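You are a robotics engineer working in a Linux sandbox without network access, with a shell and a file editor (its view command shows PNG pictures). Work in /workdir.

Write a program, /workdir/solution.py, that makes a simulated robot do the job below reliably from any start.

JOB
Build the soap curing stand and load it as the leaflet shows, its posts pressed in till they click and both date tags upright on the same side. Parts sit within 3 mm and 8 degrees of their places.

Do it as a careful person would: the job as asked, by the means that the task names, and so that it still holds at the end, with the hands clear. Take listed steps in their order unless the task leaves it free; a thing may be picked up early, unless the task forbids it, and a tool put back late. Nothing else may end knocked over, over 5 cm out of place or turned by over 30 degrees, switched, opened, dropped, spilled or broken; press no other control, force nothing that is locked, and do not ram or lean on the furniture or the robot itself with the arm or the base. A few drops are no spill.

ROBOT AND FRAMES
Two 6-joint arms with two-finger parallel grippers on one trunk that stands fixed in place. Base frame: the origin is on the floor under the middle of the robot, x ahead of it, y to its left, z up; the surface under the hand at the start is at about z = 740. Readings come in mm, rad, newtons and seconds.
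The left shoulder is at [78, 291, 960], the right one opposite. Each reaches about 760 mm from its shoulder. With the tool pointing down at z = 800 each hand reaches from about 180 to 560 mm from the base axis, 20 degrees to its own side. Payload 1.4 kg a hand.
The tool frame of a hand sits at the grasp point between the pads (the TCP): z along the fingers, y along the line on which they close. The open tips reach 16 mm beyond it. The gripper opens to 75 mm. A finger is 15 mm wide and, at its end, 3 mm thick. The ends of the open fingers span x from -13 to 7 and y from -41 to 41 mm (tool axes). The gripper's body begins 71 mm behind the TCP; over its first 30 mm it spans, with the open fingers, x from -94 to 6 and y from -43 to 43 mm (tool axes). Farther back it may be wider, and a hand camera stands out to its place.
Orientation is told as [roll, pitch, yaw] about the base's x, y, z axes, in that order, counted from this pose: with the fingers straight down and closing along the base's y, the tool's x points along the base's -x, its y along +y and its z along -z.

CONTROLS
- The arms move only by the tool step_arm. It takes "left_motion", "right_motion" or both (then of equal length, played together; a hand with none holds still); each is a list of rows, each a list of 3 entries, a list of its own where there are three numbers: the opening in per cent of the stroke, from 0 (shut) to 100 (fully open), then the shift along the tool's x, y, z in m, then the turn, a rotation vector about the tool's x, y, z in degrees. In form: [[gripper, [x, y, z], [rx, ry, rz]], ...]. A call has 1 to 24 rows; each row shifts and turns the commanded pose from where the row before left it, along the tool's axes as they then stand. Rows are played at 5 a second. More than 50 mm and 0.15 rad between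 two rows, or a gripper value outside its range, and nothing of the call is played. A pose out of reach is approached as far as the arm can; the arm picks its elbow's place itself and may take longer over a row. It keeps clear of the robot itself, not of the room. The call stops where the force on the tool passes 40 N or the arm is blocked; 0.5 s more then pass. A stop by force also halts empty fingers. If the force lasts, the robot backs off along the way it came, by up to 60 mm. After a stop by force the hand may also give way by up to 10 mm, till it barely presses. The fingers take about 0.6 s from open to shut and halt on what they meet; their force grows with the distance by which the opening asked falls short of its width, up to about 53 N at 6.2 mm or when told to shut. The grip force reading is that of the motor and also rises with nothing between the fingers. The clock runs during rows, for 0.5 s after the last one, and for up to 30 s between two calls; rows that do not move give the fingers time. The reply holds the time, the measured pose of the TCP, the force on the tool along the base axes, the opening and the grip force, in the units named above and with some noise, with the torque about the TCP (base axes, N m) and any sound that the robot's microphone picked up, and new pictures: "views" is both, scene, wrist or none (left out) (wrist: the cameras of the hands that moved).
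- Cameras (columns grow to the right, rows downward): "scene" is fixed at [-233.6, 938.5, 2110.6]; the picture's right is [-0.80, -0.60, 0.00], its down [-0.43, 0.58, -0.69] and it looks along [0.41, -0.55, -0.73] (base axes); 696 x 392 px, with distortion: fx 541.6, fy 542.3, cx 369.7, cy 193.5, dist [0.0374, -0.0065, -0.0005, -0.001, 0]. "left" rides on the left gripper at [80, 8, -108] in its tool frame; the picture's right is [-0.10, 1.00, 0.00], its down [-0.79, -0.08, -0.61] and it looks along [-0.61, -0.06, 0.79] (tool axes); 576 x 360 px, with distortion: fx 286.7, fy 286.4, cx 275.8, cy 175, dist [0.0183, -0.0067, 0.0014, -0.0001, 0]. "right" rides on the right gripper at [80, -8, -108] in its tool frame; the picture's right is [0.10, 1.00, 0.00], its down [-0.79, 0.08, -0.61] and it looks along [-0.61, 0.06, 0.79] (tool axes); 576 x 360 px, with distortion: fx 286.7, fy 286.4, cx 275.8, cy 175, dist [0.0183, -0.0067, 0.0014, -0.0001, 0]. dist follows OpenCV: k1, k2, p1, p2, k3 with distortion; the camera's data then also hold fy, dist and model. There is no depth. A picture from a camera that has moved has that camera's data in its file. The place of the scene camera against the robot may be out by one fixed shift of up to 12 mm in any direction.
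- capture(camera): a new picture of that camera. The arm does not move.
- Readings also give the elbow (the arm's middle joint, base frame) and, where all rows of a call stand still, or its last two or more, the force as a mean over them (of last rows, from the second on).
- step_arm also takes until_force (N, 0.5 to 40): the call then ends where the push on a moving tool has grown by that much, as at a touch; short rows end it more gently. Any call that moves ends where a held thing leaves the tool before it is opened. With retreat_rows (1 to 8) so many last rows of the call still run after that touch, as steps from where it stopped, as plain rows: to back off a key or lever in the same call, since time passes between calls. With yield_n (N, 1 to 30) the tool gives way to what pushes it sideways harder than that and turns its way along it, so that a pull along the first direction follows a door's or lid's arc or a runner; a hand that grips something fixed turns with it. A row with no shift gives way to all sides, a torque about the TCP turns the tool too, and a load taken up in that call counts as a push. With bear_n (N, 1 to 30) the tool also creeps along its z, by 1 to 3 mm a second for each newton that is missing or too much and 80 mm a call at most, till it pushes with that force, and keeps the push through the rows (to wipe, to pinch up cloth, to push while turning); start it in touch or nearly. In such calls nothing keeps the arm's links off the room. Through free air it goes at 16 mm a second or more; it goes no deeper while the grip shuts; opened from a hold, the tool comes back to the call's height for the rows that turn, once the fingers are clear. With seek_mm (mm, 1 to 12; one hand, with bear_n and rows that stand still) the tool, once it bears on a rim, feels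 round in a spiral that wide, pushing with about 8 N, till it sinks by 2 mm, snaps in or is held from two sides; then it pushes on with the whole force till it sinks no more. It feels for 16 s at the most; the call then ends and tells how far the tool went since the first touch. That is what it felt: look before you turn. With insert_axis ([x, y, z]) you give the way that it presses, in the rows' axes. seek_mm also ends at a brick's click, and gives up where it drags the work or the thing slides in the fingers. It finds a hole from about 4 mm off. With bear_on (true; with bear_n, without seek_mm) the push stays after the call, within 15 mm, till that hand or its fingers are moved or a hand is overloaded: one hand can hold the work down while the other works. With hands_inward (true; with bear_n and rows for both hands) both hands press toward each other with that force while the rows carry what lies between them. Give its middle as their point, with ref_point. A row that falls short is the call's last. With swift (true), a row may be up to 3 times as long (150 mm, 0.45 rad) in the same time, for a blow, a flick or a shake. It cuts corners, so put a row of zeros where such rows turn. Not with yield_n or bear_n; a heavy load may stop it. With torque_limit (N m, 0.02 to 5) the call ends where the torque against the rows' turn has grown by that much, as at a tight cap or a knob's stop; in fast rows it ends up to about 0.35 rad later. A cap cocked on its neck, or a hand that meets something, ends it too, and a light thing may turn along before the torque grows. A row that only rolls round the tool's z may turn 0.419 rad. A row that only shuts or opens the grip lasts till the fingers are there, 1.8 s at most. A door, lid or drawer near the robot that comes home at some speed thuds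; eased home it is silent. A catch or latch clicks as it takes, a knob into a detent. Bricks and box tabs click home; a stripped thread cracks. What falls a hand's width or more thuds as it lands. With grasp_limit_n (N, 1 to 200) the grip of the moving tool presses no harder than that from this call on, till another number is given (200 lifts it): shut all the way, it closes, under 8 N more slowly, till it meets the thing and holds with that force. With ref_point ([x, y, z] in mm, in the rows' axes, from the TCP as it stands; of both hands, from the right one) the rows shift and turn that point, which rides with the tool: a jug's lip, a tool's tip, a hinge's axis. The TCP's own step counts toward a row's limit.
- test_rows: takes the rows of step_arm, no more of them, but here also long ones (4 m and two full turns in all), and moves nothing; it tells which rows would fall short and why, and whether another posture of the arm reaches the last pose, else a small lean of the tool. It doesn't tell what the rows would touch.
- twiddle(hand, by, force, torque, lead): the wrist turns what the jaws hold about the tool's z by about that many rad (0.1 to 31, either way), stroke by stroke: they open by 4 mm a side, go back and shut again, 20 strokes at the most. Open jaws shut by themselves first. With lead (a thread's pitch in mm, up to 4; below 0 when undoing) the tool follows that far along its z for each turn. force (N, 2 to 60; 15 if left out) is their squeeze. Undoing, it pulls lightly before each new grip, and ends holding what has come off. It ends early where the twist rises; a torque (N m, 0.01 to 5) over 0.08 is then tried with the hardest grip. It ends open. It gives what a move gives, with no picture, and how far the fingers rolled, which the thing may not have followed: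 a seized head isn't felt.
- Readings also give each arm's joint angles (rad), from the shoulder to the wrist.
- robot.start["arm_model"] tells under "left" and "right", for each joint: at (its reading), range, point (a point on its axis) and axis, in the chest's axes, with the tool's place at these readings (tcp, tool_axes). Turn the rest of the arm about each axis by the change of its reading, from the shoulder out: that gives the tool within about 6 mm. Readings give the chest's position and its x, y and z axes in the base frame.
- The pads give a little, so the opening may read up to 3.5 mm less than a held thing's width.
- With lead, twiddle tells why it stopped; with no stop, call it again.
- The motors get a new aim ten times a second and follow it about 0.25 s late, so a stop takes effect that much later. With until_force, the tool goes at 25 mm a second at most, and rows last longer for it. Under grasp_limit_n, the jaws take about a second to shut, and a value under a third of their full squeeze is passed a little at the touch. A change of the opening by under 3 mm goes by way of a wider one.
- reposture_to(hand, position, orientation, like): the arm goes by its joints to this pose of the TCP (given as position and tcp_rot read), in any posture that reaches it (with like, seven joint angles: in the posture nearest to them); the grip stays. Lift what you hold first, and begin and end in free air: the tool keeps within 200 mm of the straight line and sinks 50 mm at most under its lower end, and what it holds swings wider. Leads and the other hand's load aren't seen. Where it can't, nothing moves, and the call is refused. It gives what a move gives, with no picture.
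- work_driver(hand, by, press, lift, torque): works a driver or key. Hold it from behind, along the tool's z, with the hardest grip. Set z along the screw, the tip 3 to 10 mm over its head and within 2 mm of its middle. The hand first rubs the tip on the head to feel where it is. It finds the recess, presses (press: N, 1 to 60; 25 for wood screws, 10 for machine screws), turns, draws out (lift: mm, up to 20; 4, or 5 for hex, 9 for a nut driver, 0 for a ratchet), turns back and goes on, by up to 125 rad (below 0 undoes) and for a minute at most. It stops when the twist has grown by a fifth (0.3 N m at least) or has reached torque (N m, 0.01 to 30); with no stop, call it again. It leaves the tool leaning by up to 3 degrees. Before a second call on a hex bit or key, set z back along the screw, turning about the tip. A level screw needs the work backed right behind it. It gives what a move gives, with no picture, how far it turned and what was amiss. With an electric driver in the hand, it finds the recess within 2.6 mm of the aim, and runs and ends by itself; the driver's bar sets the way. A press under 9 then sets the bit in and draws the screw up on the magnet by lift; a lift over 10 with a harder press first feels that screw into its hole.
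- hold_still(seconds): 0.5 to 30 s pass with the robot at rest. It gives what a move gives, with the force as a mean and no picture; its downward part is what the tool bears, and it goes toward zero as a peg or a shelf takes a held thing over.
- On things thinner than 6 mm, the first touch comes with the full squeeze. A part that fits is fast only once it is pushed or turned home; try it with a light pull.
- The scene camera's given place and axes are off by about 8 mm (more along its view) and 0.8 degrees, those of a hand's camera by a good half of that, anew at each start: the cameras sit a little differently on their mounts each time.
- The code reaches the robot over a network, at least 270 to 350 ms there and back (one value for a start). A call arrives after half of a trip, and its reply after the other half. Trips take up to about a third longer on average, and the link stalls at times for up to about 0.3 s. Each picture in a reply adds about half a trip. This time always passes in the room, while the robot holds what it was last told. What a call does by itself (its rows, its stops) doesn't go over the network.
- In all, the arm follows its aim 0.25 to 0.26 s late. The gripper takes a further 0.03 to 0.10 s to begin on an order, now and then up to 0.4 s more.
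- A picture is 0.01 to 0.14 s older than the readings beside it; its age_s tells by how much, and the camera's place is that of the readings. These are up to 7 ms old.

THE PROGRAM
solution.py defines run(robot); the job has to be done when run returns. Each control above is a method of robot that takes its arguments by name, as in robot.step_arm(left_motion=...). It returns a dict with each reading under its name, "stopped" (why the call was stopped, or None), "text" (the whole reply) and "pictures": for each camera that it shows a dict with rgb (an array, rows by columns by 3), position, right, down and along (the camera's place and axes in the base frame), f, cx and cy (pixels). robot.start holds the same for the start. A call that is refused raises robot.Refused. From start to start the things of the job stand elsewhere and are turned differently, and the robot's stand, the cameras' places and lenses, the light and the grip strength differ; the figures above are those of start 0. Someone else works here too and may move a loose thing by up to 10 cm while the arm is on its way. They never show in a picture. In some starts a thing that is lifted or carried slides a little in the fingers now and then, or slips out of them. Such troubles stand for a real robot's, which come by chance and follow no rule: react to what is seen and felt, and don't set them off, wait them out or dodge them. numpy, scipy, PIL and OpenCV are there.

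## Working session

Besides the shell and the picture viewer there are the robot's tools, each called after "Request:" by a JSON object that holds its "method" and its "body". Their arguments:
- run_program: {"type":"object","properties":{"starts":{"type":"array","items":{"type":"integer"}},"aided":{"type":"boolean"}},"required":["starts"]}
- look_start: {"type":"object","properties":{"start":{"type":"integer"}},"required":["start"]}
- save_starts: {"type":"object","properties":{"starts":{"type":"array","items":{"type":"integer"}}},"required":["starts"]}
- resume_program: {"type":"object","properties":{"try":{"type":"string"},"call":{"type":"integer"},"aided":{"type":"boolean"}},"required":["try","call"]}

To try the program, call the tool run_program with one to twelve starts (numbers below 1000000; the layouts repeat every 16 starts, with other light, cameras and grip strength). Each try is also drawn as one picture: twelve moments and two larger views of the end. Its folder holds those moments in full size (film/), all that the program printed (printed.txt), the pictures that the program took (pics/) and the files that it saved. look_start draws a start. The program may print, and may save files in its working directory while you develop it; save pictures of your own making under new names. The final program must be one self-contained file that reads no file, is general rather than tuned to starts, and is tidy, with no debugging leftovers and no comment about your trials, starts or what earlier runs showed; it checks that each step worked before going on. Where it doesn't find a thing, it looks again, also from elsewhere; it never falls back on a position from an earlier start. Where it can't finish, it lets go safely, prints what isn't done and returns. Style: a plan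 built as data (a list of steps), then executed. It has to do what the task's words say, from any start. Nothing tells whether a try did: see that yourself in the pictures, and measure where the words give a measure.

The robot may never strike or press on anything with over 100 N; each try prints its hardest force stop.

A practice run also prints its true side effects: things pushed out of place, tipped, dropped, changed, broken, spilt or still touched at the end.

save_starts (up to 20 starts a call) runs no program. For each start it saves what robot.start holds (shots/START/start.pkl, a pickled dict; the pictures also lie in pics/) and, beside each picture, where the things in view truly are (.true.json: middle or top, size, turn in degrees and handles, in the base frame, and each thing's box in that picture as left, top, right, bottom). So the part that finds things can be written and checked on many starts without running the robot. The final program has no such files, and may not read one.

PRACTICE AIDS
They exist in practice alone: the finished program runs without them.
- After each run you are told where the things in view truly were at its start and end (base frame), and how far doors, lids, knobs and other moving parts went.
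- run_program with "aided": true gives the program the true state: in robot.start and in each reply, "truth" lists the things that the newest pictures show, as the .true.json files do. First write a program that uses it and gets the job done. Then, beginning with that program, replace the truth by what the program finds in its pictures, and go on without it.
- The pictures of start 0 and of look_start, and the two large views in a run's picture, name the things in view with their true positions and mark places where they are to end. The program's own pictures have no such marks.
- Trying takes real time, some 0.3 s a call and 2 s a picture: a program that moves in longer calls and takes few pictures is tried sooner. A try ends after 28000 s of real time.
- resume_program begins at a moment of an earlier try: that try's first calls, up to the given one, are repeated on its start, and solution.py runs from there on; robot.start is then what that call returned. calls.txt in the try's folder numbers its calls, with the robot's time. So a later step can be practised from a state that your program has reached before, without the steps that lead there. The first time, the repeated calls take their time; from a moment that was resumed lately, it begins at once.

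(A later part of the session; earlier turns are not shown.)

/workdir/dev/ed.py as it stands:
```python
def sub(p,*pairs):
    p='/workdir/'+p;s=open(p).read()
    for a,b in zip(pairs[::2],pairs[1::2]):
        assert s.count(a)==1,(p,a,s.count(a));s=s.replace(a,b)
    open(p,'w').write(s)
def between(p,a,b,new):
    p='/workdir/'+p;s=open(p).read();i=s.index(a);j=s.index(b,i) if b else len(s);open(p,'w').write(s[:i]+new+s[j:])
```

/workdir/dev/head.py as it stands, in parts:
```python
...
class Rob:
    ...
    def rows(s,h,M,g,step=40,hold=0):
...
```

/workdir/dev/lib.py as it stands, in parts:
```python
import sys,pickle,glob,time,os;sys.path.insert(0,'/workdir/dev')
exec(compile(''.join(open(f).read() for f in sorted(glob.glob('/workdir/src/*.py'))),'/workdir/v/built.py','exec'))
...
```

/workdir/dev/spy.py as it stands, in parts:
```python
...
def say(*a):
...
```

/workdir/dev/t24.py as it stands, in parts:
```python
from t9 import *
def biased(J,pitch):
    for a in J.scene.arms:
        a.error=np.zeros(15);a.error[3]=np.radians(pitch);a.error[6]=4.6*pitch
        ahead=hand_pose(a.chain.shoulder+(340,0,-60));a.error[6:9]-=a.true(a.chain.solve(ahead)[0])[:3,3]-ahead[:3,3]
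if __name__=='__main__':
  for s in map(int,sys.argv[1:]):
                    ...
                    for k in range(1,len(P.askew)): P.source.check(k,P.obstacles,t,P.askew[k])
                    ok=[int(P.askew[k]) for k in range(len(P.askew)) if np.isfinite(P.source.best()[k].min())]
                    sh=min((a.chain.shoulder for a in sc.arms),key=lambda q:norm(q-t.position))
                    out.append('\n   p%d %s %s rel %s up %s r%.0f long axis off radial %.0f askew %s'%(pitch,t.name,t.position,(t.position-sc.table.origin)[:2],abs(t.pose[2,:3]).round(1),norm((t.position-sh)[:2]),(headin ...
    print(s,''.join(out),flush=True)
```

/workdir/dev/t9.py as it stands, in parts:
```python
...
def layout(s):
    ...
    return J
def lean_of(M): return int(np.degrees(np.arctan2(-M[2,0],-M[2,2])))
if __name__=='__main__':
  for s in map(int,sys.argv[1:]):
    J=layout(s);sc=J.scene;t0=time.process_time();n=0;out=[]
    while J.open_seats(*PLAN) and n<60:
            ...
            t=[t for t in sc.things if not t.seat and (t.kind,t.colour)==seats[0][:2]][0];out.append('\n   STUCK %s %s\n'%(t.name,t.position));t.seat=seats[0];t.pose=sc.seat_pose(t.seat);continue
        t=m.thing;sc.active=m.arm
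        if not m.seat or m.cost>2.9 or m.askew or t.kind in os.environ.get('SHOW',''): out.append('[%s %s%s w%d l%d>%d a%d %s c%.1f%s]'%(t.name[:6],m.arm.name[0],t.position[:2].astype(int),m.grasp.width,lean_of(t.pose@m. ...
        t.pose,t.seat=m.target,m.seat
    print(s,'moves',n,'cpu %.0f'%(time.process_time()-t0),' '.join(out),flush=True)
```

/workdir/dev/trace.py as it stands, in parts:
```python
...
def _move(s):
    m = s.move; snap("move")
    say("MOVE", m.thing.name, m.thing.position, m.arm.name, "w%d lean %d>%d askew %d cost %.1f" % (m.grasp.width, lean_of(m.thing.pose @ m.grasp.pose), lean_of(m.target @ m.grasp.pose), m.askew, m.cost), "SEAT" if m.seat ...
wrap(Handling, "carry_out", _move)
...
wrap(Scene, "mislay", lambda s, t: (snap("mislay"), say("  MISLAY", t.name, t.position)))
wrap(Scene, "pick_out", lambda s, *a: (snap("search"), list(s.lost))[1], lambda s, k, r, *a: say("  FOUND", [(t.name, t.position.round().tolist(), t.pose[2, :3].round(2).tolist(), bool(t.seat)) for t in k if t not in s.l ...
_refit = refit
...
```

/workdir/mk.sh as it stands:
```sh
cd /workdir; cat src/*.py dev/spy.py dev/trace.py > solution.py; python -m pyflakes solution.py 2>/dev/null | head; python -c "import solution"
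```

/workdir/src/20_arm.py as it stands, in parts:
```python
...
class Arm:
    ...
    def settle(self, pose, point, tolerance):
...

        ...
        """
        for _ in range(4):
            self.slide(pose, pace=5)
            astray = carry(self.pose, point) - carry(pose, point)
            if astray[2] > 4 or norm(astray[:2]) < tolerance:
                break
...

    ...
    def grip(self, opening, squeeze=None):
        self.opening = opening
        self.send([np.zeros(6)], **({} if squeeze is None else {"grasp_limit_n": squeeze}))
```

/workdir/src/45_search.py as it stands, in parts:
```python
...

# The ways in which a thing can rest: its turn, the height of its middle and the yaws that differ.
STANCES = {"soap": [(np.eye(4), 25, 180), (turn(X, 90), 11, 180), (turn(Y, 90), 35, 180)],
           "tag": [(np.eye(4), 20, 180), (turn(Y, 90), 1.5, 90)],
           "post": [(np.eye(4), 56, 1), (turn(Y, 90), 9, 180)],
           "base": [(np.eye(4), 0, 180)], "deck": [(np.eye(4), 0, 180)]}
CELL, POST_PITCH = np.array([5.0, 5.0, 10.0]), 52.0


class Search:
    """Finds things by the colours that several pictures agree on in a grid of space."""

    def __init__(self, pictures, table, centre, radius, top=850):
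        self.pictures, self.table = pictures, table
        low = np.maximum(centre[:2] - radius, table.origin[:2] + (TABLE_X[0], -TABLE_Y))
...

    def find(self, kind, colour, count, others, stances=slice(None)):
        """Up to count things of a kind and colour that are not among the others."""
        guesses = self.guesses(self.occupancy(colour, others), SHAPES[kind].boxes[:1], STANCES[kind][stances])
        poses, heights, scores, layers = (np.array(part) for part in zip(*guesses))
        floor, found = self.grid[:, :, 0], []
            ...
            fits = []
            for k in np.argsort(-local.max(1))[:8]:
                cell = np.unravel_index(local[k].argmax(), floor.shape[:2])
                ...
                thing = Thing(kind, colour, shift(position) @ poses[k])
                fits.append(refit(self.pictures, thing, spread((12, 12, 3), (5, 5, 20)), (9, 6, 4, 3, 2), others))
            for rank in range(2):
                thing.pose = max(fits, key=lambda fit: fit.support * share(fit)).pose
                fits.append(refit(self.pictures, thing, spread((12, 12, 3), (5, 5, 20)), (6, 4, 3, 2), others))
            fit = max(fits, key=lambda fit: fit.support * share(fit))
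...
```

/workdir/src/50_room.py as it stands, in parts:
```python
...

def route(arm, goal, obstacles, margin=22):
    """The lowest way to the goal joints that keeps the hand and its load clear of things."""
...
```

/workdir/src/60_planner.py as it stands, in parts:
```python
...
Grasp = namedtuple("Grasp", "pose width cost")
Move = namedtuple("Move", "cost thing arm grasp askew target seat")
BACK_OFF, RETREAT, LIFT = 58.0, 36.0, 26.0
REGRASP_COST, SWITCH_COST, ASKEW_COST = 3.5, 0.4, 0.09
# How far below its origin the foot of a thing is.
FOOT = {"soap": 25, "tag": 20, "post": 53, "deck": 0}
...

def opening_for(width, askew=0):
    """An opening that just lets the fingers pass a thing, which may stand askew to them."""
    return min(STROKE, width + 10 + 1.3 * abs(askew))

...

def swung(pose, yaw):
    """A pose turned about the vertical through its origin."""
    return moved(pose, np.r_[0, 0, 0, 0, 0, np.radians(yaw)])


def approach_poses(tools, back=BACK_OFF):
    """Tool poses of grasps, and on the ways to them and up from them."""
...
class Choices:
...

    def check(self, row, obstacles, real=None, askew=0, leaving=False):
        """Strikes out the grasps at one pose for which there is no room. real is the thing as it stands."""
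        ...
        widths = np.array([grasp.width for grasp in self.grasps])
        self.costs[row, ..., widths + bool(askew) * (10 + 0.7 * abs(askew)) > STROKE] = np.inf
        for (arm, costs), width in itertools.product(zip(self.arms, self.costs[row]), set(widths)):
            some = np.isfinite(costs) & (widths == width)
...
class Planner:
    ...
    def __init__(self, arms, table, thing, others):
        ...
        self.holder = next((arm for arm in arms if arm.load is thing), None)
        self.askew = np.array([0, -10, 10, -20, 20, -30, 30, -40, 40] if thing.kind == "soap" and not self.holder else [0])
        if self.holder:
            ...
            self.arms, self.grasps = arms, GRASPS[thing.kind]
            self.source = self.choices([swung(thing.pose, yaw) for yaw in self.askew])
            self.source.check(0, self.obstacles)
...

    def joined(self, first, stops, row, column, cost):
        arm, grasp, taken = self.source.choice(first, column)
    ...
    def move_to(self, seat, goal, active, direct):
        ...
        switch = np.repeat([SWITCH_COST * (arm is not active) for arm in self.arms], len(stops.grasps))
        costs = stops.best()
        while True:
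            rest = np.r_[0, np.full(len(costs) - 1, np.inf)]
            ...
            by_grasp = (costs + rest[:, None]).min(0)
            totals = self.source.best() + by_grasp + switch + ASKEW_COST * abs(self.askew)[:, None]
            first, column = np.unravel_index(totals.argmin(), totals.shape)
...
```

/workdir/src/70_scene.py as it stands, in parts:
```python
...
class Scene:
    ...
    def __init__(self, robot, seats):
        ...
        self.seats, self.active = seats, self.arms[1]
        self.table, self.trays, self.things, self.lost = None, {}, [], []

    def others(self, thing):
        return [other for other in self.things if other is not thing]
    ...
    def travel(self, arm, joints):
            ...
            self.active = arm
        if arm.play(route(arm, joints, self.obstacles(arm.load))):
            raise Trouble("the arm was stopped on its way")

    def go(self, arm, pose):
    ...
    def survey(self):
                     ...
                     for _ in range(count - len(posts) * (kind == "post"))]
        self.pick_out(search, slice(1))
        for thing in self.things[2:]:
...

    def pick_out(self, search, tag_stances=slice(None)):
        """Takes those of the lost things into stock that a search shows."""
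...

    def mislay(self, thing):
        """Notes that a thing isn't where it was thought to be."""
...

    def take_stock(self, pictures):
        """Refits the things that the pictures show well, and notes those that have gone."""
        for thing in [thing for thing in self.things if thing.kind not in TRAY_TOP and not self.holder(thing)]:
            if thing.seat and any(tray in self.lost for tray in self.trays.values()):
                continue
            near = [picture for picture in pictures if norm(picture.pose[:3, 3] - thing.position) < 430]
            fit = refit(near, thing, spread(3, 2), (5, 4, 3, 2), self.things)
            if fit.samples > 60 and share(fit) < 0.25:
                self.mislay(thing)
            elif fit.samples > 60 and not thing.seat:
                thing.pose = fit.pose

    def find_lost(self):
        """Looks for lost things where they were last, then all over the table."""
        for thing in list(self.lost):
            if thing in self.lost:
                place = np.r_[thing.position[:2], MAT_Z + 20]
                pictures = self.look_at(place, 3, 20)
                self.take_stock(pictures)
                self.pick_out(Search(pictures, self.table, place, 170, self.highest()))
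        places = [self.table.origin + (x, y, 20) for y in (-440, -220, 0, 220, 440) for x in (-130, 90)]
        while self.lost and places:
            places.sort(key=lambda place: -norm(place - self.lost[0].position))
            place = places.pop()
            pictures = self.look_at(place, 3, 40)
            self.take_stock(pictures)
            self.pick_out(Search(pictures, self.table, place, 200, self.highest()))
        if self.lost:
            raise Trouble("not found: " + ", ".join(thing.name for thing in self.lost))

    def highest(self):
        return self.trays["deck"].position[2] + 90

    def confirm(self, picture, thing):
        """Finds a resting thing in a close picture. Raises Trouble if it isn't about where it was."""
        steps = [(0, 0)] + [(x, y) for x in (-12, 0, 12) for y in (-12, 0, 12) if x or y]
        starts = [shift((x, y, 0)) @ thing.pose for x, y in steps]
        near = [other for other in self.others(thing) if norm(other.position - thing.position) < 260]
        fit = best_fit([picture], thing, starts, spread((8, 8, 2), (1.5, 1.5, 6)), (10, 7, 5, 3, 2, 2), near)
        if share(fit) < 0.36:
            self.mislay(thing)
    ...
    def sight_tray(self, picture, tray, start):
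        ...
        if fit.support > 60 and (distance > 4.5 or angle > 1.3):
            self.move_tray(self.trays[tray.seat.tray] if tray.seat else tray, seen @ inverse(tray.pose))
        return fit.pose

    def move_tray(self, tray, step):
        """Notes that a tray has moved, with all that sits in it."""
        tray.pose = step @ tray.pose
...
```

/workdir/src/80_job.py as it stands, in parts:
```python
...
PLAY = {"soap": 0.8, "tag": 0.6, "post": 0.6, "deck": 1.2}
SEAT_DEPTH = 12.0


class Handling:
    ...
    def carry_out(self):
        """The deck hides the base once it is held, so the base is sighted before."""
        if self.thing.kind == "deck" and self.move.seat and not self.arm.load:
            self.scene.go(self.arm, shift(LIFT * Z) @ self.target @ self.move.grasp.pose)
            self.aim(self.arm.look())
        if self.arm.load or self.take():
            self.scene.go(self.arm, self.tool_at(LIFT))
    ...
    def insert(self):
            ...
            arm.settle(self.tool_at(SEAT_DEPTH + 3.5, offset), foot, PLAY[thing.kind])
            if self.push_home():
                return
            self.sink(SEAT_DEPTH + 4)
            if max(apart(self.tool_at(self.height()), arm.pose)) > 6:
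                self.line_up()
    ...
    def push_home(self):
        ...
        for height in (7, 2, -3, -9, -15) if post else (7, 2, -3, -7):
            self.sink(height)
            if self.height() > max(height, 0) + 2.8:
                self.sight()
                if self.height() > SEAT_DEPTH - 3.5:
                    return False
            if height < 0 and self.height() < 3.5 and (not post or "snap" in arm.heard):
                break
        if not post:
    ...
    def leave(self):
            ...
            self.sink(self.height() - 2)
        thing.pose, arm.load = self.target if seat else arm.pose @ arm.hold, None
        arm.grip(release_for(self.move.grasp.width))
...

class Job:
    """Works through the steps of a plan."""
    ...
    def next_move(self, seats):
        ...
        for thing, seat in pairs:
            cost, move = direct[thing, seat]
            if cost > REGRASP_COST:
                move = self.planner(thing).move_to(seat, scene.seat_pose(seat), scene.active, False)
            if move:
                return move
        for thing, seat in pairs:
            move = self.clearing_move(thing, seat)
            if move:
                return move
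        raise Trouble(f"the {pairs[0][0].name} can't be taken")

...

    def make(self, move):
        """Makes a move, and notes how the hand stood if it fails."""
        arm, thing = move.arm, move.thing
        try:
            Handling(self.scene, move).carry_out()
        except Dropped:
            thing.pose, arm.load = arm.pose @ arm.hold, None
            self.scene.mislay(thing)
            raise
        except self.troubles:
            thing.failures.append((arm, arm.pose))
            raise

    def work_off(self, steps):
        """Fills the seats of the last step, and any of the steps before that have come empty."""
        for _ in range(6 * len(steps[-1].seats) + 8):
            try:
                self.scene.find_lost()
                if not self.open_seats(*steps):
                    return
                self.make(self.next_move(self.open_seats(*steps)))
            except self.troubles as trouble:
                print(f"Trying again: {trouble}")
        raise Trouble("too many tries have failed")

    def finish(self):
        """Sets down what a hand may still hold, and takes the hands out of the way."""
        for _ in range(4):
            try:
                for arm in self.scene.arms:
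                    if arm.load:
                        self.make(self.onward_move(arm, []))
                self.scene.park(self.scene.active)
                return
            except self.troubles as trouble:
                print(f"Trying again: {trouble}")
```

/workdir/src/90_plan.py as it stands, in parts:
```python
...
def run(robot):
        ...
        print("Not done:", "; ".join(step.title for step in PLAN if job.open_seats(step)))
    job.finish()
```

```bash
cd /workdir; cat > /tmp/e3.py <<'E'
import sys;sys.path.insert(0,'/workdir/dev')
from ed import *
between('src/60_planner.py','def swung(','def approach_poses','''def swung(pose, askew):
    """The pose that a thing is turned into by fingers that close askew to it."""
    pivot = carry(pose, askew.pivot * X)
    return level(pivot, askew.degrees) @ shift(-pivot) @ pose


''')
sub('src/60_planner.py','''Move = namedtuple(''','''Askew = namedtuple("Askew", "degrees pivot")
SQUARE = Askew(0, 0)
ASKEW = [SQUARE] + [Askew(degrees, pivot) for degrees in (-10, 10, -20, 20, -30, 30, -40, 40) for pivot in (0, -26, 26)]
Move = namedtuple(''','def opening_for(width, askew=0)','def opening_for(width, askew)','1.3 * abs(askew))','1.3 * abs(askew.degrees))',
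'real=None, askew=0,','real=None, askew=SQUARE,','widths + bool(askew) * (10 + 0.7 * abs(askew)) > STROKE','widths + (askew != SQUARE) * (10 + 0.7 * abs(askew.degrees)) > STROKE',
'''np.array([0, -10, 10, -20, 20, -30, 30, -40, 40] if thing.kind == "soap" and not self.holder else [0])''','''ASKEW if thing.kind == "soap" and not self.holder else [SQUARE]''',
'swung(thing.pose, yaw) for yaw in self.askew','swung(thing.pose, askew) for askew in self.askew',
'''switch + ASKEW_COST * abs(self.askew)[:, None]''','''switch + skew''',
'''        costs = stops.best()
''','''        skew = np.array([[ASKEW_COST * abs(degrees) + abs(pivot) / 60] for degrees, pivot in self.askew])
        costs = stops.best()
''')
sub('dev/t24.py','int(P.askew[k])','tuple(P.askew[k])')
sub('dev/t9.py','or m.askew or','or m.askew[0] or','l%d>%d a%d','l%d>%d a%s','m.askew,\'\'','tuple(m.askew),\'\'')
sub('dev/trace.py','askew %d','askew %s','m.askew, m.cost','tuple(m.askew), m.cost')
E
python /tmp/e3.py; cd dev; timeout 500 python t24.py 15 0
```

```text
15 
   p-5 charcoal soap [ 702. -618.  765.] rel [ 166. -396.] up [0. 0. 1.] r716 long axis off radial -57 askew []
   p0 charcoal soap [ 702. -618.  765.] rel [ 166. -396.] up [0. 0. 1.] r716 long axis off radial -57 askew []
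   p5 charcoal soap [ 702. -618.  765.] rel [ 166. -396.] up [0. 0. 1.] r716 long axis off radial -57 askew [(40, 0)]
0 
   p-5 charcoal soap [ 725. -335.  765.] rel [ 189. -263.] up [0. 0. 1.] r666 long axis off radial 52 askew [(-10, 0), (-10, -26), (-20, 0), (-20, -26), (-30, 0), (-30, -26), (-40, 0), (-40, -26)]
   p0 charcoal soap [ 725. -335.  765.] rel [ 189. -263.] up [0. 0. 1.] r666 long axis off radial 52 askew [(-10, 0), (-10, -26), (-10, 26), (-20, 0), (-20, -26), (-30, 0), (-30, -26), (-40, 0), (-40, -26)]
```

```bash
cd /workdir/dev; cat > t27.py <<'E'
from t24 import *
for pitch in (-5,0):
    J=layout(15);sc=J.scene;biased(J,pitch);t=[t for t in sc.things if norm(t.position-(702,-618,765))<9][0];a=sc.arms[0]
    ob=Obstacles([],sc.table.fixtures);rows=[]
    for ak in ASKEW:
        for S in SYMMETRIES['soap']:
            for g in GRASPS['soap']:
                if g.width>30: continue
                T=swung(t.pose,ak)@S@g.pose
                if T[2,2]>-0.3 or abs(heading(-T[:3,0])+26)>80: continue
                j,room=a.solve(approach_poses(T))
                if room[0]>-12:
                    b=hand_balls(opening_for(22,ak));rows.append((round(room[0],1),tuple(ak),lean_of(T),T[:3,3].round(),room.round(),ob.clearance(a,j,b).round(),Obstacles([t]).clearance(a,j[:3],b).round(),(carry(T,HAND_CORNERS[:,:3])[:,2]-HAND_CORNERS[:,3]).min().round()))
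    for r in sorted(rows,key=lambda r:-r[0])[:14]: print(pitch,*r)
E
timeout 300 python t27.py
```

```text
-5 40.4 (40, -26) 67 [ 656. -598.  787.] [40. 57. 72. 42.] [-12.  11.  12.   9.] [ 1. 12. 12.] 728.0
-5 29.8 (40, -26) 67 [ 664. -605.  778.] [30. 47. 62. 32.] [-21.   3.  12.   5.] [-7.  9. 12.] 719.0
-5 28.3 (40, 0) 67 [ 672. -590.  787.] [28. 45. 59. 30.] [-12.   0.  10.  -1.] [ 7. 12. 12.] 728.0
-5 22.8 (40, -26) 60 [ 657. -599.  789.] [23. 36. 48. 23.] [ 9. 12. 12. 12.] [ 0. 12. 12.] 749.0
-5 22.6 (30, -26) 67 [ 665. -590.  787.] [23. 37. 50. 24.] [-12.  -6.   6.  -1.] [-1. 12. 12.] 728.0
-5 17.9 (40, 0) 67 [ 680. -597.  778.] [18. 35. 50. 20.] [-21.  -5.   5.  -5.] [ 7. 12. 12.] 719.0
-5 16.0 (40, 26) 67 [ 688. -582.  787.] [16. 32. 47. 17.] [-20. -13.  -4.  -9.] [12. 12. 12.] 728.0
-5 14.0 (40, -26) 60 [ 664. -605.  783.] [14. 28. 40. 14.] [ 3.  9. 12. 12.] [-7. 11. 12.] 743.0
-5 13.3 (30, -26) 67 [ 671. -599.  778.] [13. 28. 42. 15.] [-21.  -4.  -0.  -3.] [-3.  9. 12.] 719.0
-5 12.2 (30, 0) 67 [ 677. -585.  787.] [12. 26. 39. 13.] [-16. -15.  -2. -12.] [ 9. 12. 12.] 728.0
-5 11.9 (40, -26) 67 [ 677. -618.  770.] [12. 29. 45. 14.] [-29.  -5.  11.  -3.] [-7. -5. 12.] 711.0
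-5 10.8 (40, 0) 60 [ 673. -591.  789.] [11. 24. 36. 11.] [-5.  2. 12.  1.] [ 7. 12. 12.] 749.0
-5 6.0 (30, -26) 60 [ 665. -591.  789.] [ 6. 18. 28.  6.] [-7. -3. 10.  2.] [-1. 12. 12.] 749.0
-5 5.7 (40, 26) 67 [ 696. -589.  778.] [ 6. 22. 37.  8.] [-21. -13.  -9. -13.] [ 9. 12. 12.] 719.0
0 60.2 (40, -26) 67 [ 656. -598.  787.] [60. 77. 92. 62.] [-12.  11.  12.   9.] [ 1. 12. 12.] 728.0
0 49.6 (40, -26) 67 [ 664. -605.  778.] [50. 67. 82. 52.] [-21.   3.  12.   5.] [-7.  9. 12.] 719.0
0 48.3 (40, 0) 67 [ 672. -590.  787.] [48. 65. 79. 50.] [-12.   0.  10.  -1.] [ 7. 12. 12.] 728.0
0 42.9 (30, -26) 67 [ 665. -590.  787.] [43. 57. 70. 44.] [-12.  -6.   6.  -1.] [-1. 12. 12.] 728.0
0 42.5 (40, -26) 60 [ 657. -599.  789.] [42. 56. 68. 42.] [ 9. 12. 12. 12.] [ 0. 12. 12.] 749.0
0 37.8 (40, 0) 67 [ 680. -597.  778.] [38. 55. 70. 40.] [-21.  -5.   5.  -5.] [ 7. 12. 12.] 719.0
0 36.1 (40, 26) 67 [ 688. -582.  787.] [36. 52. 67. 37.] [-20. -13.  -4.  -9.] [12. 12. 12.] 728.0
0 33.6 (40, -26) 60 [ 664. -605.  783.] [34. 47. 60. 34.] [ 3.  9. 12. 12.] [-7. 11. 12.] 743.0
0 33.5 (30, -26) 67 [ 671. -599.  778.] [33. 48. 62. 35.] [-21.  -4.  -0.  -3.] [-3.  9. 12.] 719.0
0 32.5 (30, 0) 67 [ 677. -585.  787.] [33. 47. 59. 34.] [-16. -15.  -2. -12.] [ 9. 12. 12.] 728.0
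0 31.6 (40, -26) 67 [ 677. -618.  770.] [32. 49. 65. 34.] [-29.  -5.  11.  -3.] [-7. -5. 12.] 711.0
0 30.6 (40, 0) 60 [ 673. -591.  789.] [31. 44. 56. 30.] [-5.  2. 12.  1.] [ 7. 12. 12.] 749.0
0 26.0 (30, -26) 60 [ 665. -591.  789.] [26. 38. 48. 26.] [-7. -3. 10.  2.] [-1. 12. 12.] 749.0
0 25.7 (40, 26) 67 [ 696. -589.  778.] [26. 42. 57. 28.] [-21. -13.  -9. -13.] [ 9. 12. 12.] 719.0
```

```bash
cd /workdir; cat > /tmp/e4.py <<'E'
import sys;sys.path.insert(0,'/workdir/dev')
from ed import *
between('src/60_planner.py','def swung(','def approach_poses','''def swung(pose, yaw):
    """A pose turned about the vertical through its origin."""
    return moved(pose, np.r_[0, 0, 0, 0, 0, np.radians(yaw)])


''')
between('src/60_planner.py','Askew = namedtuple','Move = namedtuple','')
sub('src/60_planner.py','1.3 * abs(askew.degrees))','1.3 * abs(askew))',
'real=None, askew=SQUARE,','real=None, askew=0,','widths + (askew != SQUARE) * (10 + 0.7 * abs(askew.degrees)) > STROKE','widths + bool(askew) * (10 + 0.7 * abs(askew)) > STROKE',
'''ASKEW if thing.kind == "soap" and not self.holder else [SQUARE]''','''ASKEW if thing.kind == "soap" and not self.holder else ASKEW[:1]''',
'''switch + skew''','''switch + ASKEW_COST * abs(self.askew)[:, None]''',
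'''        skew = np.array([[ASKEW_COST * abs(degrees) + abs(pivot) / 60] for degrees, pivot in self.askew])
''','',
'''# How far below its origin''','''# Fingers that close askew to a soap by so many degrees turn it square to themselves.
ASKEW = np.array([0, -10, 10, -20, 20, -30, 30, -40, 40])
# How far below its origin''',
'''        for (arm, costs), width in itertools.product(zip(''','''        if askew:
            pads = (self.poses[row] @ self.copies @ (0, 0, 14, 1))[..., :3]
            self.costs[row, :, itself.gaps(pads) > -3] = np.inf
        for (arm, costs), width in itertools.product(zip(''')
sub('dev/t24.py','tuple(P.askew[k])','int(P.askew[k])')
sub('dev/t9.py','or m.askew[0] or','or m.askew or','tuple(m.askew),\'\'','m.askew,\'\'')
sub('dev/trace.py','tuple(m.askew), m.cost','m.askew, m.cost')
E
python /tmp/e4.py; cd dev; (timeout 500 python t24.py 0 1 2 4  > /tmp/o1 &  timeout 500 python t24.py 9 12 13 14 15 > /tmp/o2; wait); cat /tmp/o1 /tmp/o2
```

```text
0 
   p-5 charcoal soap [ 725. -335.  765.] rel [ 189. -263.] up [0. 0. 1.] r666 long axis off radial 52 askew [-10, -20]
   p0 charcoal soap [ 725. -335.  765.] rel [ 189. -263.] up [0. 0. 1.] r666 long axis off radial 52 askew [-10, -20]
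1 
2 
4 
9 
12 
   p-5 honey soap [ 624. -639.  751.] rel [  38. -467.] up [0. 1. 0.] r658 long axis off radial 41 askew [-10, -20]
   p0 honey soap [ 624. -639.  751.] rel [  38. -467.] up [0. 1. 0.] r658 long axis off radial 41 askew [-10, -20]
   p5 honey soap [ 624. -639.  751.] rel [  38. -467.] up [0. 1. 0.] r658 long axis off radial 41 askew [-10, -20]
13 
   p-5 honey soap [ 671. -340.  765.] rel [ 185. -268.] up [0. 0. 1.] r612 long axis off radial 84 askew [-40]
   p0 honey soap [ 671. -340.  765.] rel [ 185. -268.] up [0. 0. 1.] r612 long axis off radial 84 askew [-30, -40]
   p5 honey soap [ 671. -340.  765.] rel [ 185. -268.] up [0. 0. 1.] r612 long axis off radial 84 askew [-20, -30, -40]
14 
   p-5 honey soap [ 665. -306.  765.] rel [ 179. -284.] up [0. 0. 1.] r605 long axis off radial -20 askew [10, 20, 40]
   p0 honey soap [ 665. -306.  765.] rel [ 179. -284.] up [0. 0. 1.] r605 long axis off radial -20 askew [10, 20, 40]
   p5 honey soap [ 665. -306.  765.] rel [ 179. -284.] up [0. 0. 1.] r605 long axis off radial -20 askew [10, 20, 40]
15 
   p-5 charcoal soap [ 702. -618.  765.] rel [ 166. -396.] up [0. 0. 1.] r716 long axis off radial -57 askew []
   p0 charcoal soap [ 702. -618.  765.] rel [ 166. -396.] up [0. 0. 1.] r716 long axis off radial -57 askew []
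   p5 charcoal soap [ 702. -618.  765.] rel [ 166. -396.] up [0. 0. 1.] r716 long axis off radial -57 askew [40]
```

```bash
cd /workdir; cat > /tmp/e5.py <<'E'
import sys;sys.path.insert(0,'/workdir/dev')
from ed import *
# ---- search with tumbled stances
between('src/45_search.py','# The ways in which a thing can rest','class Search','''# The ways in which a thing can rest: its turn, the height of its middle and the yaws that differ.
STANCES = {"soap": [(np.eye(4), 25, 180), (turn(X, 90), 11, 180), (turn(Y, 90), 35, 180)],
           "tag": [(np.eye(4), 20, 180), (turn(Y, 90), 1.5, 90)],
           "post": [(np.eye(4), 56, 1), (turn(Y, 90), 9, 360)],
           "base": [(np.eye(4), 0, 180)], "deck": [(np.eye(4), 0, 180)]}
# The ways in which it can lean on something after a fall.
LEANING = {"soap": [(turn(X, 30), 27, 360), (turn(X, 60), 22, 360), (turn(Y, 30), 39, 360), (turn(Y, 60), 42, 360)],
           "tag": [(turn(Y, 30), 18, 360), (turn(Y, 60), 11, 360)],
           "post": [(turn(Y, tilt), 5 + 50 * abs(np.cos(np.radians(tilt))), 360) for tilt in (25, 50, 70, 110, 130, 155)]}
CELL, POST_PITCH = np.array([5.0, 5.0, 10.0]), 52.0


''')
between('src/45_search.py','    def find(self, kind','        poses, heights, scores','''    def find(self, kind, colour, count, others, fallen):
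        """Up to count things of a kind and colour that are not among the others."""
        stances, prior = STANCES[kind][:1 if kind == "tag" else None], spread((12, 12, 3), (5, 5, 20))
        if fallen and kind in LEANING:
            stances, prior = STANCES[kind] + LEANING[kind], spread((12, 12, 6), (12, 12, 20))
        guesses = self.guesses(self.occupancy(colour, others), SHAPES[kind].boxes[:1], stances)
''')
sub('src/45_search.py','np.argsort(-local.max(1))[:8]','np.argsort(-local.max(1))[:30 if fallen else 8]',
'thing, spread((12, 12, 3), (5, 5, 20)), (9, 6, 4, 3, 2)','thing, prior, (9, 6, 4, 3, 2)',
'thing, spread((12, 12, 3), (5, 5, 20)), (6, 4, 3, 2)','thing, prior, (6, 4, 3, 2)')
# ---- scene
sub('src/70_scene.py','self.pick_out(search, slice(1))','self.pick_out(search, fallen=False)',
'''        self.table, self.trays, self.things, self.lost = None, {}, [], []
''','''        self.table, self.trays, self.things, self.lost = None, {}, [], []
        self.pressed, self.margin = set(), 22
''','''        if arm.play(route(arm, joints, self.obstacles(arm.load))):
            raise Trouble("the arm was stopped on its way")
''','''        way = np.vstack([arm.joints, route(arm, joints, self.obstacles(arm.load), self.margin)])
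        if arm.play(way[1:]):
            self.margin += 12
            reached = norm(way - arm.joints).argmin()
            arm.play(way[max(0, reached - 3):reached + 1][::-1])
            raise Trouble("the arm was stopped on its way")
''')
sub('src/50_room.py','obstacles, margin=22)','obstacles, margin)')
between('src/70_scene.py','    def pick_out(','    def mislay','''    def pick_out(self, search, fallen=True):
        """Takes those of the lost things into stock that a search shows."""
        for tray in [thing for thing in self.lost if thing.kind in TRAY_TOP]:
            others = [thing for thing in self.things if not thing.seat]
            for fit, found in search.find(tray.kind, tray.colour, 1, others, fallen):
                face_slot(found, search.pictures)
                self.restore(tray, found.pose)
        for kind, colour in STOCK:
            wanted = [thing for thing in self.lost if (thing.kind, thing.colour) == (kind, colour)]
            if wanted:
                for (fit, found), thing in zip(search.find(kind, colour, len(wanted), self.things, fallen), wanted):
                    self.restore(thing, found.pose)

    def restore(self, thing, pose):
        """Notes where a lost thing has been found."""
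        self.lost.remove(thing)
        self.things.append(thing)
        self.note_pose(thing, pose)

    def note_pose(self, thing, pose):
        """Notes where a resting thing is, and whether that is in one of its seats."""
        self.carry_along(thing, pose @ inverse(thing.pose))
        thing.seat = next((seat for seat in self.seats if self.sits(thing, seat)), None)
        if thing.seat:
            goal = self.seat_pose(thing.seat)
            goal = min((goal @ turned for turned in SYMMETRIES[thing.kind]), key=lambda goal: apart(goal, pose)[1])
            self.carry_along(thing, goal @ inverse(pose))

    def carry_along(self, thing, step):
        """Notes that a thing has moved, with all that sits in it."""
        thing.pose = step @ thing.pose
        for other in self.things:
            if other.seat and other.seat.tray == thing.kind:
                self.carry_along(other, step)

    def sits(self, thing, seat, goal=None):
        """Whether a thing sits in a seat. A post only counts once it has been pressed in."""
        if seat[:2] != (thing.kind, thing.colour) or thing.kind == "post" and seat not in self.pressed:
            return False
        goal = self.seat_pose(seat) if goal is None else goal
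        angle = min(apart(goal @ turned, thing.pose)[1] for turned in SYMMETRIES[thing.kind])
        return norm(thing.position - goal[:3, 3]) < 5.5 and angle < (1.7 if thing.kind == "deck" else 9)

''')
between('src/70_scene.py','    def take_stock(','    def highest','''    def take_stock(self, pictures):
        """Refits the things that the pictures show well and returns them. Notes those that have gone.

        What sits under the deck or in a lost tray is left as it is known.
        """
        seen, deck = [], self.trays["deck"]
        for thing in self.things + self.lost:
            tray = thing.seat and self.trays[thing.seat.tray]
            if self.holder(thing) or tray in self.lost or tray and deck.seat and deck not in (thing, tray):
                continue
            near = [picture for picture in pictures if norm(picture.pose[:3, 3] - thing.position) < 430]
            fit = refit(near, thing, spread(3, 2), (5, 4, 3, 2), self.things)
            if fit.samples < 50 or thing.kind == "base" and share(fit) < 0.45:
                continue
            seen.append(thing)
            if thing in self.lost:
                if share(fit) > 0.62:
                    self.restore(thing, fit.pose)
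            elif share(fit) < 0.32:
                self.mislay(thing)
            elif thing.kind != "base":
                self.note_pose(thing, fit.pose)
        return seen

    def inspect(self, things):
        """Looks at things till each has been seen well."""
        for _ in range(3):
            if things:
                seen = self.take_stock(self.look_at(np.mean([thing.position for thing in things], 0), 2))
                things = [thing for thing in things if thing not in seen]

    def find_lost(self):
        """Looks for lost things where they were last, then all over the table."""
        places = [self.table.origin + (x, y, 20) for y in (-440, -220, 0, 220, 440) for x in (-130, 90)]
        tried = []
        while self.lost and places:
            fresh = [thing for thing in self.lost if thing not in tried]
            places.sort(key=lambda place: -norm(place - self.lost[0].position))
            place = np.r_[fresh[0].position[:2], self.floor_under(fresh[0]) + 20] if fresh else places.pop()
            tried += fresh[:1]
            pictures = self.look_at(place, 3, 20 if fresh else 40)
            self.take_stock(pictures)
            self.pick_out(Search(pictures, self.table, place, 200, self.trays["deck"].position[2] + 110))
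        if self.lost:
            raise Trouble("not found: " + ", ".join(thing.name for thing in self.lost))

    def floor_under(self, thing):
        """The height of what a thing would fall on."""
        deck = self.trays["deck"]
        return deck.position[2] if deck.covers(thing.position, 0) else MAT_Z

''')
between('src/70_scene.py','    def highest','    def confirm','')
between('src/70_scene.py','\n    def move_tray',None,'')
sub('src/70_scene.py','self.move_tray(self.trays[tray.seat.tray]','self.carry_along(self.trays[tray.seat.tray]')
# ---- handling
sub('src/20_arm.py','''else {"grasp_limit_n": squeeze}))
''','''else {"grasp_limit_n": squeeze}))

    def let_go(self, opening):
        """Eases the grip before it opens, or the fingers would spring against what is beside them."""
        self.load = None
        self.grip(0, 5)
        self.grip(opening)
''')
between('src/80_job.py','''        thing.pose, arm.load = self.target if seat''','class Job','''        thing.pose, thing.seat = self.tray.pose @ self.in_tray if seat else arm.pose @ arm.hold, seat
        arm.let_go(release_for(self.move.grasp.width))
        arm.slide(backed(arm.pose, RETREAT), pace=8, grasp_limit_n=SQUEEZE[thing.kind])
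        picture = arm.look()
        if not seat:
            self.scene.confirm(picture, thing)
            return
        if thing.kind != "deck":
            self.aim(picture)
        fit = fit_edges([picture], thing, self.target, spread(2, 2), (6, 4, 3, 2, 2), self.scene.others(thing))
        if share(fit) < 0.45 or not self.scene.sits(Thing(thing.kind, thing.colour, fit.pose), seat, self.target):
            self.scene.inspect([thing])
        if not thing.seat:
            raise Trouble(f"the {thing.name} does not sit in its place")

    def drag(self):
        """Presses the fingertips on the thing and draws it along. A standing soap falls over by that."""
        arm, thing = self.arm, self.thing
        way = shift(self.target[:3, 3] - thing.position)
        arm.opening = 0
        self.scene.go(arm, backed(self.grasp_pose(), BACK_OFF))
        self.scene.confirm(arm.look(), thing)
        self.approach(shift(8 * Z) @ self.grasp_pose())
        arm.slide(shift(-DRAG_PRESS * Z) @ self.grasp_pose(), pace=4)
        arm.slide(way @ arm.aim, pace=4, onward=True)
        arm.slide(shift(LIFT * Z) @ arm.pose, pace=8)
        thing.pose, thing.failures = way @ thing.pose, []
        self.scene.mislay(thing)


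''')
sub('src/80_job.py','''        """The deck hides the base once it is held, so the base is sighted before."""
''','''        """The deck hides the base once it is held, so the base is sighted before."""
        if self.move.grasp.width == 0:
            self.drag()
            return
''','''SEAT_DEPTH = 12.0
''','''SEAT_DEPTH = 12.0
DRAG_PRESS, PATIENCE = 7.0, 14
''','''            if self.push_home():
                return
''','''            if self.push_home():
                self.scene.pressed.add(self.move.seat)
                return
''','''            self.sink(height)
            if self.height() > max''','''            self.sink(height)
            if post and "snap" in arm.heard:
                return True
            if self.height() > max''','''            if height < 0 and self.height() < 3.5 and (not post or "snap" in arm.heard):
''','''            if height < 0 and self.height() < 3.5 and not post:
''','''            move = self.clearing_move(thing, seat)
            if move:
                return move
        raise''','''            move = self.clearing_move(thing, seat) or self.planner(thing).drag_nearer()
            if move:
                return move
        scene.inspect([pairs[0][0]])
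        raise''','''            cost, move = direct[thing, seat]
            if cost > REGRASP_COST:
                move = self.planner(thing).move_to(seat, scene.seat_pose(seat), scene.active, False)
''','''            cost, move = direct[thing, seat]
            if cost > REGRASP_COST:
                move = self.planner(thing).move_to(seat, scene.seat_pose(seat), scene.active, False)
            if len(thing.failures) > 3:
                move = self.planner(thing).drag_nearer() or move
''')
between('src/80_job.py','    def make(self, move)',None,'''    def make(self, move):
        """Makes a move, and notes how the hand stood if it fails."""
        try:
            Handling(self.scene, move).carry_out()
        except Dropped:
            raise
        except self.troubles:
            move.thing.failures.append((move.arm, move.arm.pose))
            raise

    def attempt(self, action, *arguments):
        """The result of an action, or False if something went wrong in it."""
        try:
            return action(*arguments)
        except self.troubles as trouble:
            print(f"Trying again: {trouble}")
            if isinstance(trouble, Dropped):
                self.scene.mislay(trouble.thing)
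            return False

    def advance(self, steps):
        """Makes the next move for these steps. With none left, returns whether all is seen to be well."""
        scene = self.scene
        scene.find_lost()
        if self.open_seats(*steps):
            self.make(self.next_move(self.open_seats(*steps)))
            return False
        scene.inspect([thing for thing in scene.things if thing.seat in steps[-1].seats])
        return not self.open_seats(*steps)

    def work_off(self, steps):
        """Fills the seats of the last step, and any of the steps before that have come empty."""
        most, tries = 0, 0
        while not self.attempt(self.advance, steps):
            seated = sum(bool(thing.seat) for thing in self.scene.things)
            most, tries = max(most, seated), 0 if seated > most else tries + 1
            if tries > PATIENCE:
                raise Trouble("too many tries have failed")

    def withdraw(self):
        """Sets down what a hand may still hold, and takes the hands out of the way."""
        for arm in self.scene.arms:
            if arm.load:
                self.make(self.onward_move(arm, []))
        self.scene.park(self.scene.active)
        return True
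''')
sub('src/90_plan.py','    job.finish()\n','''    for _ in range(4):
        if job.attempt(job.withdraw):
            return
''')
sub('src/60_planner.py','''    def joined(self''','''    def drag_nearer(self):
        """A move that draws a soap towards a shoulder with the shut fingertips on its top, or None."""
        thing, moves = self.thing, []
        if thing.kind != "soap" or abs(thing.pose[2, :3]).max() < 0.98:
            return None
        spots = carry(thing.pose, CORNERS * (SOAP_HALF - 8)) + 8 * Z
        spots = spots[spots[:, 2].argsort()[4:]]
        for arm, turned in itertools.product(self.arms, range(-75, 76, 15)):
            facing = heading(thing.position - arm.chain.shoulder)
            way = carry(turn(Z, facing + turned), -DRAG * X)
            swept = carry(thing.pose, surface_points(thing)) + np.array([0.3, 0.65, 1, 1.3])[:, None, None] * way
            swept[..., 2] = np.maximum(swept[..., 2], thing.position[2] + 3)
            if self.obstacles.gaps(swept).min() < 4 or self.table.inside(swept, TABLE_X, TABLE_Y).min() < 10:
                continue
            tools = np.array([hand_pose(spot, facing + yaw, lean) @ shift(-FINGERTIP - Z) for spot in spots
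                              for yaw in range(-45, 46, 15) for lean in (15, 30, 42, 51, 60)])
            poses = np.concatenate([approach_poses(tools)[:3], [shift(way * part) @ tools for part in (0.5, 1)]])
            joints, room = arm.solve(poses)
            gaps = self.obstacles.clearance(arm, joints.reshape(-1, 6), hand_balls(0)).reshape(room.shape).min(0)
            worth = np.minimum(gaps - 2, room.min(0)) + 2 * tools[:, 2, 2] ** 2
            if worth.max() > 0:
                grasp = Grasp(inverse(thing.pose) @ tools[worth.argmax()], 0, 0)
                moves.append(Move(abs(turned) / 10 - worth.max(), thing, arm, grasp, 0, shift(way) @ thing.pose, None))
        return min(moves, key=lambda move: move.cost, default=None)

    def joined(self''','BACK_OFF, RETREAT, LIFT = 58.0, 36.0, 26.0','BACK_OFF, RETREAT, LIFT, DRAG = 58.0, 36.0, 26.0, 60.0')
sub('dev/trace.py','''wrap(Scene, "pick_out", lambda s, *a: (''','''wrap(Scene, "take_stock", lambda s, p: (snap("stock"), {t: t.pose for t in s.things + s.lost})[1], lambda s, k, r, p: say("  STOCK", [(t.name[:6], "S" if t.seat else "L" if t in s.lost else round(float(apart(k[t], t.pose)[0]))) for t in r]))
wrap(Scene, "pick_out", lambda s, *a, **kw: (''','''lambda s, k, r, *a: say("  FOUND"''','''lambda s, k, r, *a, **kw: say("  FOUND"''')
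sub('dev/t9.py','''        t=m.thing;sc.active=m.arm
''','''        t=m.thing;sc.active=m.arm
        if m.grasp.width==0: out.append('DRAG %s'%(m.target[:3,3]-t.position))
''','''    J=layout(s);sc=J.scene;t0''','''    J=layout(s);sc=J.scene;sc.inspect=lambda t:0;biased(J,float(os.environ.get('P',0)));t0''','''def lean_of''','''def biased(J,pitch):
    for a in J.scene.arms:
        a.error=np.zeros(15);a.error[3]=np.radians(pitch);a.error[6]=4.6*pitch
        ahead=hand_pose(a.chain.shoulder+(340,0,-60));a.error[6:9]-=a.true(a.chain.solve(ahead)[0])[:3,3]-ahead[:3,3]
def lean_of''')
E
python /tmp/e5.py; sh mk.sh; cd dev; export P=-4; (timeout 570 python t9.py 15 12 13 14 9 > /tmp/o1 2>&1 &  timeout 570 python t9.py 1 2 10 11 0 > /tmp/o2 2>&1; wait); cat /tmp/o1 /tmp/o2
```

```text
15 moves 24 cpu 51 [clay s l[591 204] w22 l52>52 a20  c4.3] DRAG [-39.64 -45.04   0.  ] [charco r[ 702 -618] w0 l60>60 a0 STAGE c2.1] DRAG [16.62 57.65  0.  ] [charco r[ 662 -663] w0 l60>60 a0 STAGE c4.5] DRAG [-49.89 -33.32   0.  ] [charco r[ 678 -605] w0 l60>60 a0 STAGE c3.2] [charco r[ 629 -638] w22 l60>60 a10  c7.2] [deck r[ 397 -243] w50 l14>14 a0 STAGE c4.5] [rose s l[466 242] w70 l-29>60 a0  c5.1] [rose s l[640  67] w22 l44>45 a0 STAGE c4.5]
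12 moves 23 cpu 31 [clay s l[422 333] w22 l53>52 a0  c3.5] [charco l[498 308] w22 l14>15 a0 STAGE c4.6] [clay s r[ 665 -439] w22 l44>45 a40  c6.1] [rose s l[568 332] w22 l51>52 a30  c4.8] [rose s l[544  85] w22 l36>37 a10 STAGE c5.7] [honey  r[ 624 -639] w50 l51>-37 a-10 STAGE c15.2] [honey  r[ 434 -652] w22 l52>-37 a0 STAGE c5.1]
13 moves 20 cpu 53 [charco l[545 389] w50 l14>15 a0 STAGE c7.5] [charco l[484 258] w70 l-37>52 a0  c3.0] [rose s l[552 197] w22 l20>30 a-10  c1.7] [honey  r[ 671 -340] w22 l50>52 a-40  c5.7]
14 moves 19 cpu 51 [honey  r[ 665 -306] w22 l53>52 a20  c4.1] [honey  r[ 367 -491] w70 l-36>52 a0  c3.8]
9 moves 26 cpu 33 [clay s l[592 152] w22 l29>30 a0 STAGE c4.8] [charco r[ 400 -538] w70 l43>-45 a0 STAGE c10.2] [honey  r[ 527 -370] w22 l37>37 a0 STAGE c1.8] [honey  r[ 497 -511] w22 l44>52 a0 STAGE c3.5] [clay s r[ 687 -484] w70 l51>-37 a0 STAGE c9.6] [deck r[436 -94] w50 l0>0 a0 STAGE c5.3] [rose s l[603 241] w22 l45>45 a-20  c3.1] [honey  l[584 153] w70 l52>52 a0 STAGE c6.9]
1 moves 20 cpu 25 [clay s r[ 621 -434] w22 l52>52 a20  c3.6] [charco r[ 737 -332] w70 l52>52 a0 STAGE c10.5] [post r[398 259] w18 l52>52 a0  c3.0 z13] [honey  r[ 613 -253] w22 l52>52 a-40  c5.9]
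2 moves 22 cpu 42 [charco r[ 683 -514] w70 l45>45 a0  c4.4] [clay s l[641  50] w70 l44>-45 a0 STAGE c8.1] [clay s r[ 628 -638] w70 l43>-45 a0 STAGE c9.3] [honey  r[ 477 -691] w22 l44>45 a-30  c4.3] [rose s l[623 177] w70 l39>-44 a0 STAGE c6.6]
10 moves 20 cpu 26 [clay s l[475 343] w22 l30>30 a-10  c3.0] [clay s l[548 345] w22 l52>52 a-10  c2.7] [post r[398 259] w18 l52>52 a0  c3.0 z13] [honey  r[ 661 -427] w22 l52>52 a40  c5.1] [rose s l[625 214] w70 l45>45 a0 STAGE c6.9]
11 moves 19 cpu 48 
0 moves 19 cpu 40 [clay s l[368 386] w22 l29>30 a-10  c1.6] [charco r[ 725 -335] w22 l52>52 a-20  c4.0]
```

```bash
cd /workdir; cat > /tmp/e6.py <<'E'
import sys;sys.path.insert(0,'/workdir/dev')
from ed import *
sub('src/70_scene.py','''                face_slot(found, search.pictures)
                self.restore(tray, found.pose)
''','''                turns = [found.pose @ turn(Z, yaw) for yaw in (0, 180)]
                self.restore(tray, min(turns, key=lambda pose: apart(pose, tray.pose)[1]))
''','''        self.carry_along(thing, pose @ inverse(thing.pose))
''','''        if thing.kind == "base":
            pose = level(np.r_[pose[:2, 3], MAT_Z], heading(pose[:3, 0]))
        self.carry_along(thing, pose @ inverse(thing.pose))
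''')
sub('src/60_planner.py','range(-75, 76, 15)):\n            facing','range(-60, 61, 15)):\n            facing')
E
python /tmp/e6.py; sh mk.sh; cd dev; cat > t28.py <<'E'
from t9 import *
ims=[]
for s in map(int,sys.argv[1:]):
    J=layout(s);sc=J.scene;im=np.full((600,1300,3),255,np.uint8)
    def px(p): return np.c_[650-(p[:,1]-sc.table.origin[1]),300-(p[:,0]-sc.table.origin[0])].astype(np.int32)
    for M,h in sc.table.fixtures[:3]+sc.table.holders: cv2.polylines(im,[cv2.convexHull(px(carry(M,CORNERS*h)))],True,(90,90,90),1)
    for t in sc.things:
        c={'charcoal':(50,50,50),'clay':(90,170,90),'rose':(240,130,160),'honey':(230,190,20),'blue':(50,100,255),'orange':(255,120,0)}.get(t.colour,(170,120,60))
        for ce,h in t.shape.boxes[:1]: cv2.fillPoly(im,[cv2.convexHull(px(carry(t.pose,ce+CORNERS*h)))],c)
    for a in sc.arms: cv2.circle(im,tuple(px(a.chain.shoulder[None])[0].tolist()),660,(255,0,0),1)
    ims.append(label(cv2.resize(im,None,fx=.6,fy=.6,interpolation=cv2.INTER_AREA),s))
grid(ims,2)
E
timeout 100 python t28.py 15 12 9 2
```

```text
(no output)
```

View /workdir/v/a.png

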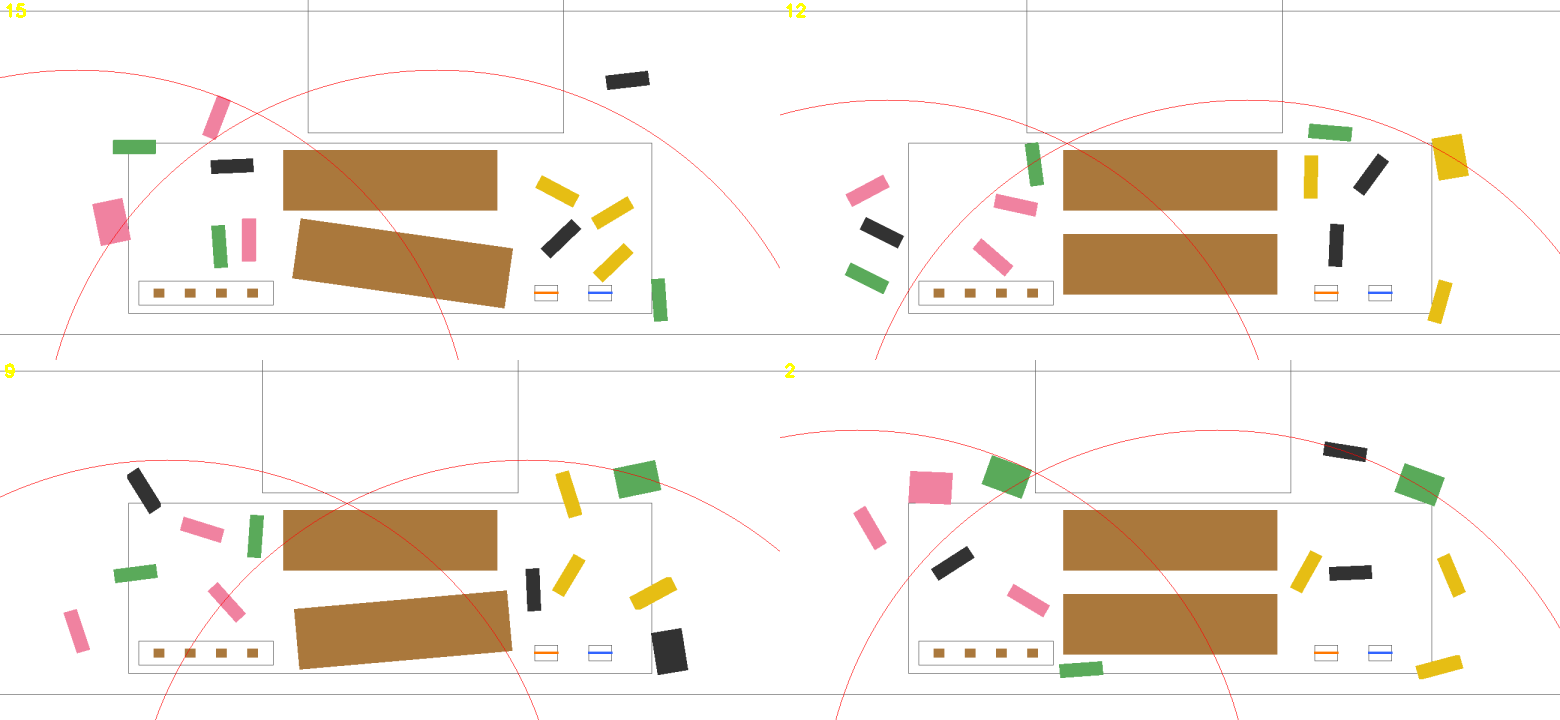

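```bash
cd /workdir; cat > /tmp/e7.py <<'E'
import sys;sys.path.insert(0,'/workdir/dev')
from ed import *
sub('src/60_planner.py','for arm, turned in itertools.product(self.arms, range(-60, 61, 15)):','for arm, turned, length in itertools.product(self.arms, range(-60, 61, 15), (35, 60)):',
'-DRAG * X)','-length * X)','np.array([0.3, 0.65, 1, 1.3])[:, None, None] * way','np.linspace(way / 3, way + 25 * unit(way), 4)[:, None]',
'''                moves.append(Move(abs(turned) / 10 - worth.max(), thing, arm, grasp, 0, shift(way) @ thing.pose, None))''',
'''                cost = -worth.max() - length * np.cos(np.radians(turned)) / 4
                moves.append(Move(cost, thing, arm, grasp, 0, shift(way) @ thing.pose, None))''',
'BACK_OFF, RETREAT, LIFT, DRAG = 58.0, 36.0, 26.0, 60.0','BACK_OFF, RETREAT, LIFT = 58.0, 36.0, 26.0')
E
python /tmp/e7.py; sh mk.sh; cd dev; P=-4 timeout 300 python t9.py 15
```

```text
15 moves 23 cpu 49 [clay s l[591 204] w22 l52>52 a20  c4.3] DRAG [-34.93  -2.23   0.  ] [charco r[ 702 -618] w0 l60>60 a0 STAGE c-10.9] DRAG [-44.02  40.78   0.  ] [charco r[ 667 -620] w0 l60>60 a0 STAGE c-22.8] [charco r[ 623 -579] w22 l52>52 a10  c3.1] [deck r[ 397 -243] w50 l14>14 a0 STAGE c4.5] [rose s l[466 242] w70 l-29>60 a0  c5.1] [rose s l[640  67] w22 l44>45 a0 STAGE c4.5]
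```

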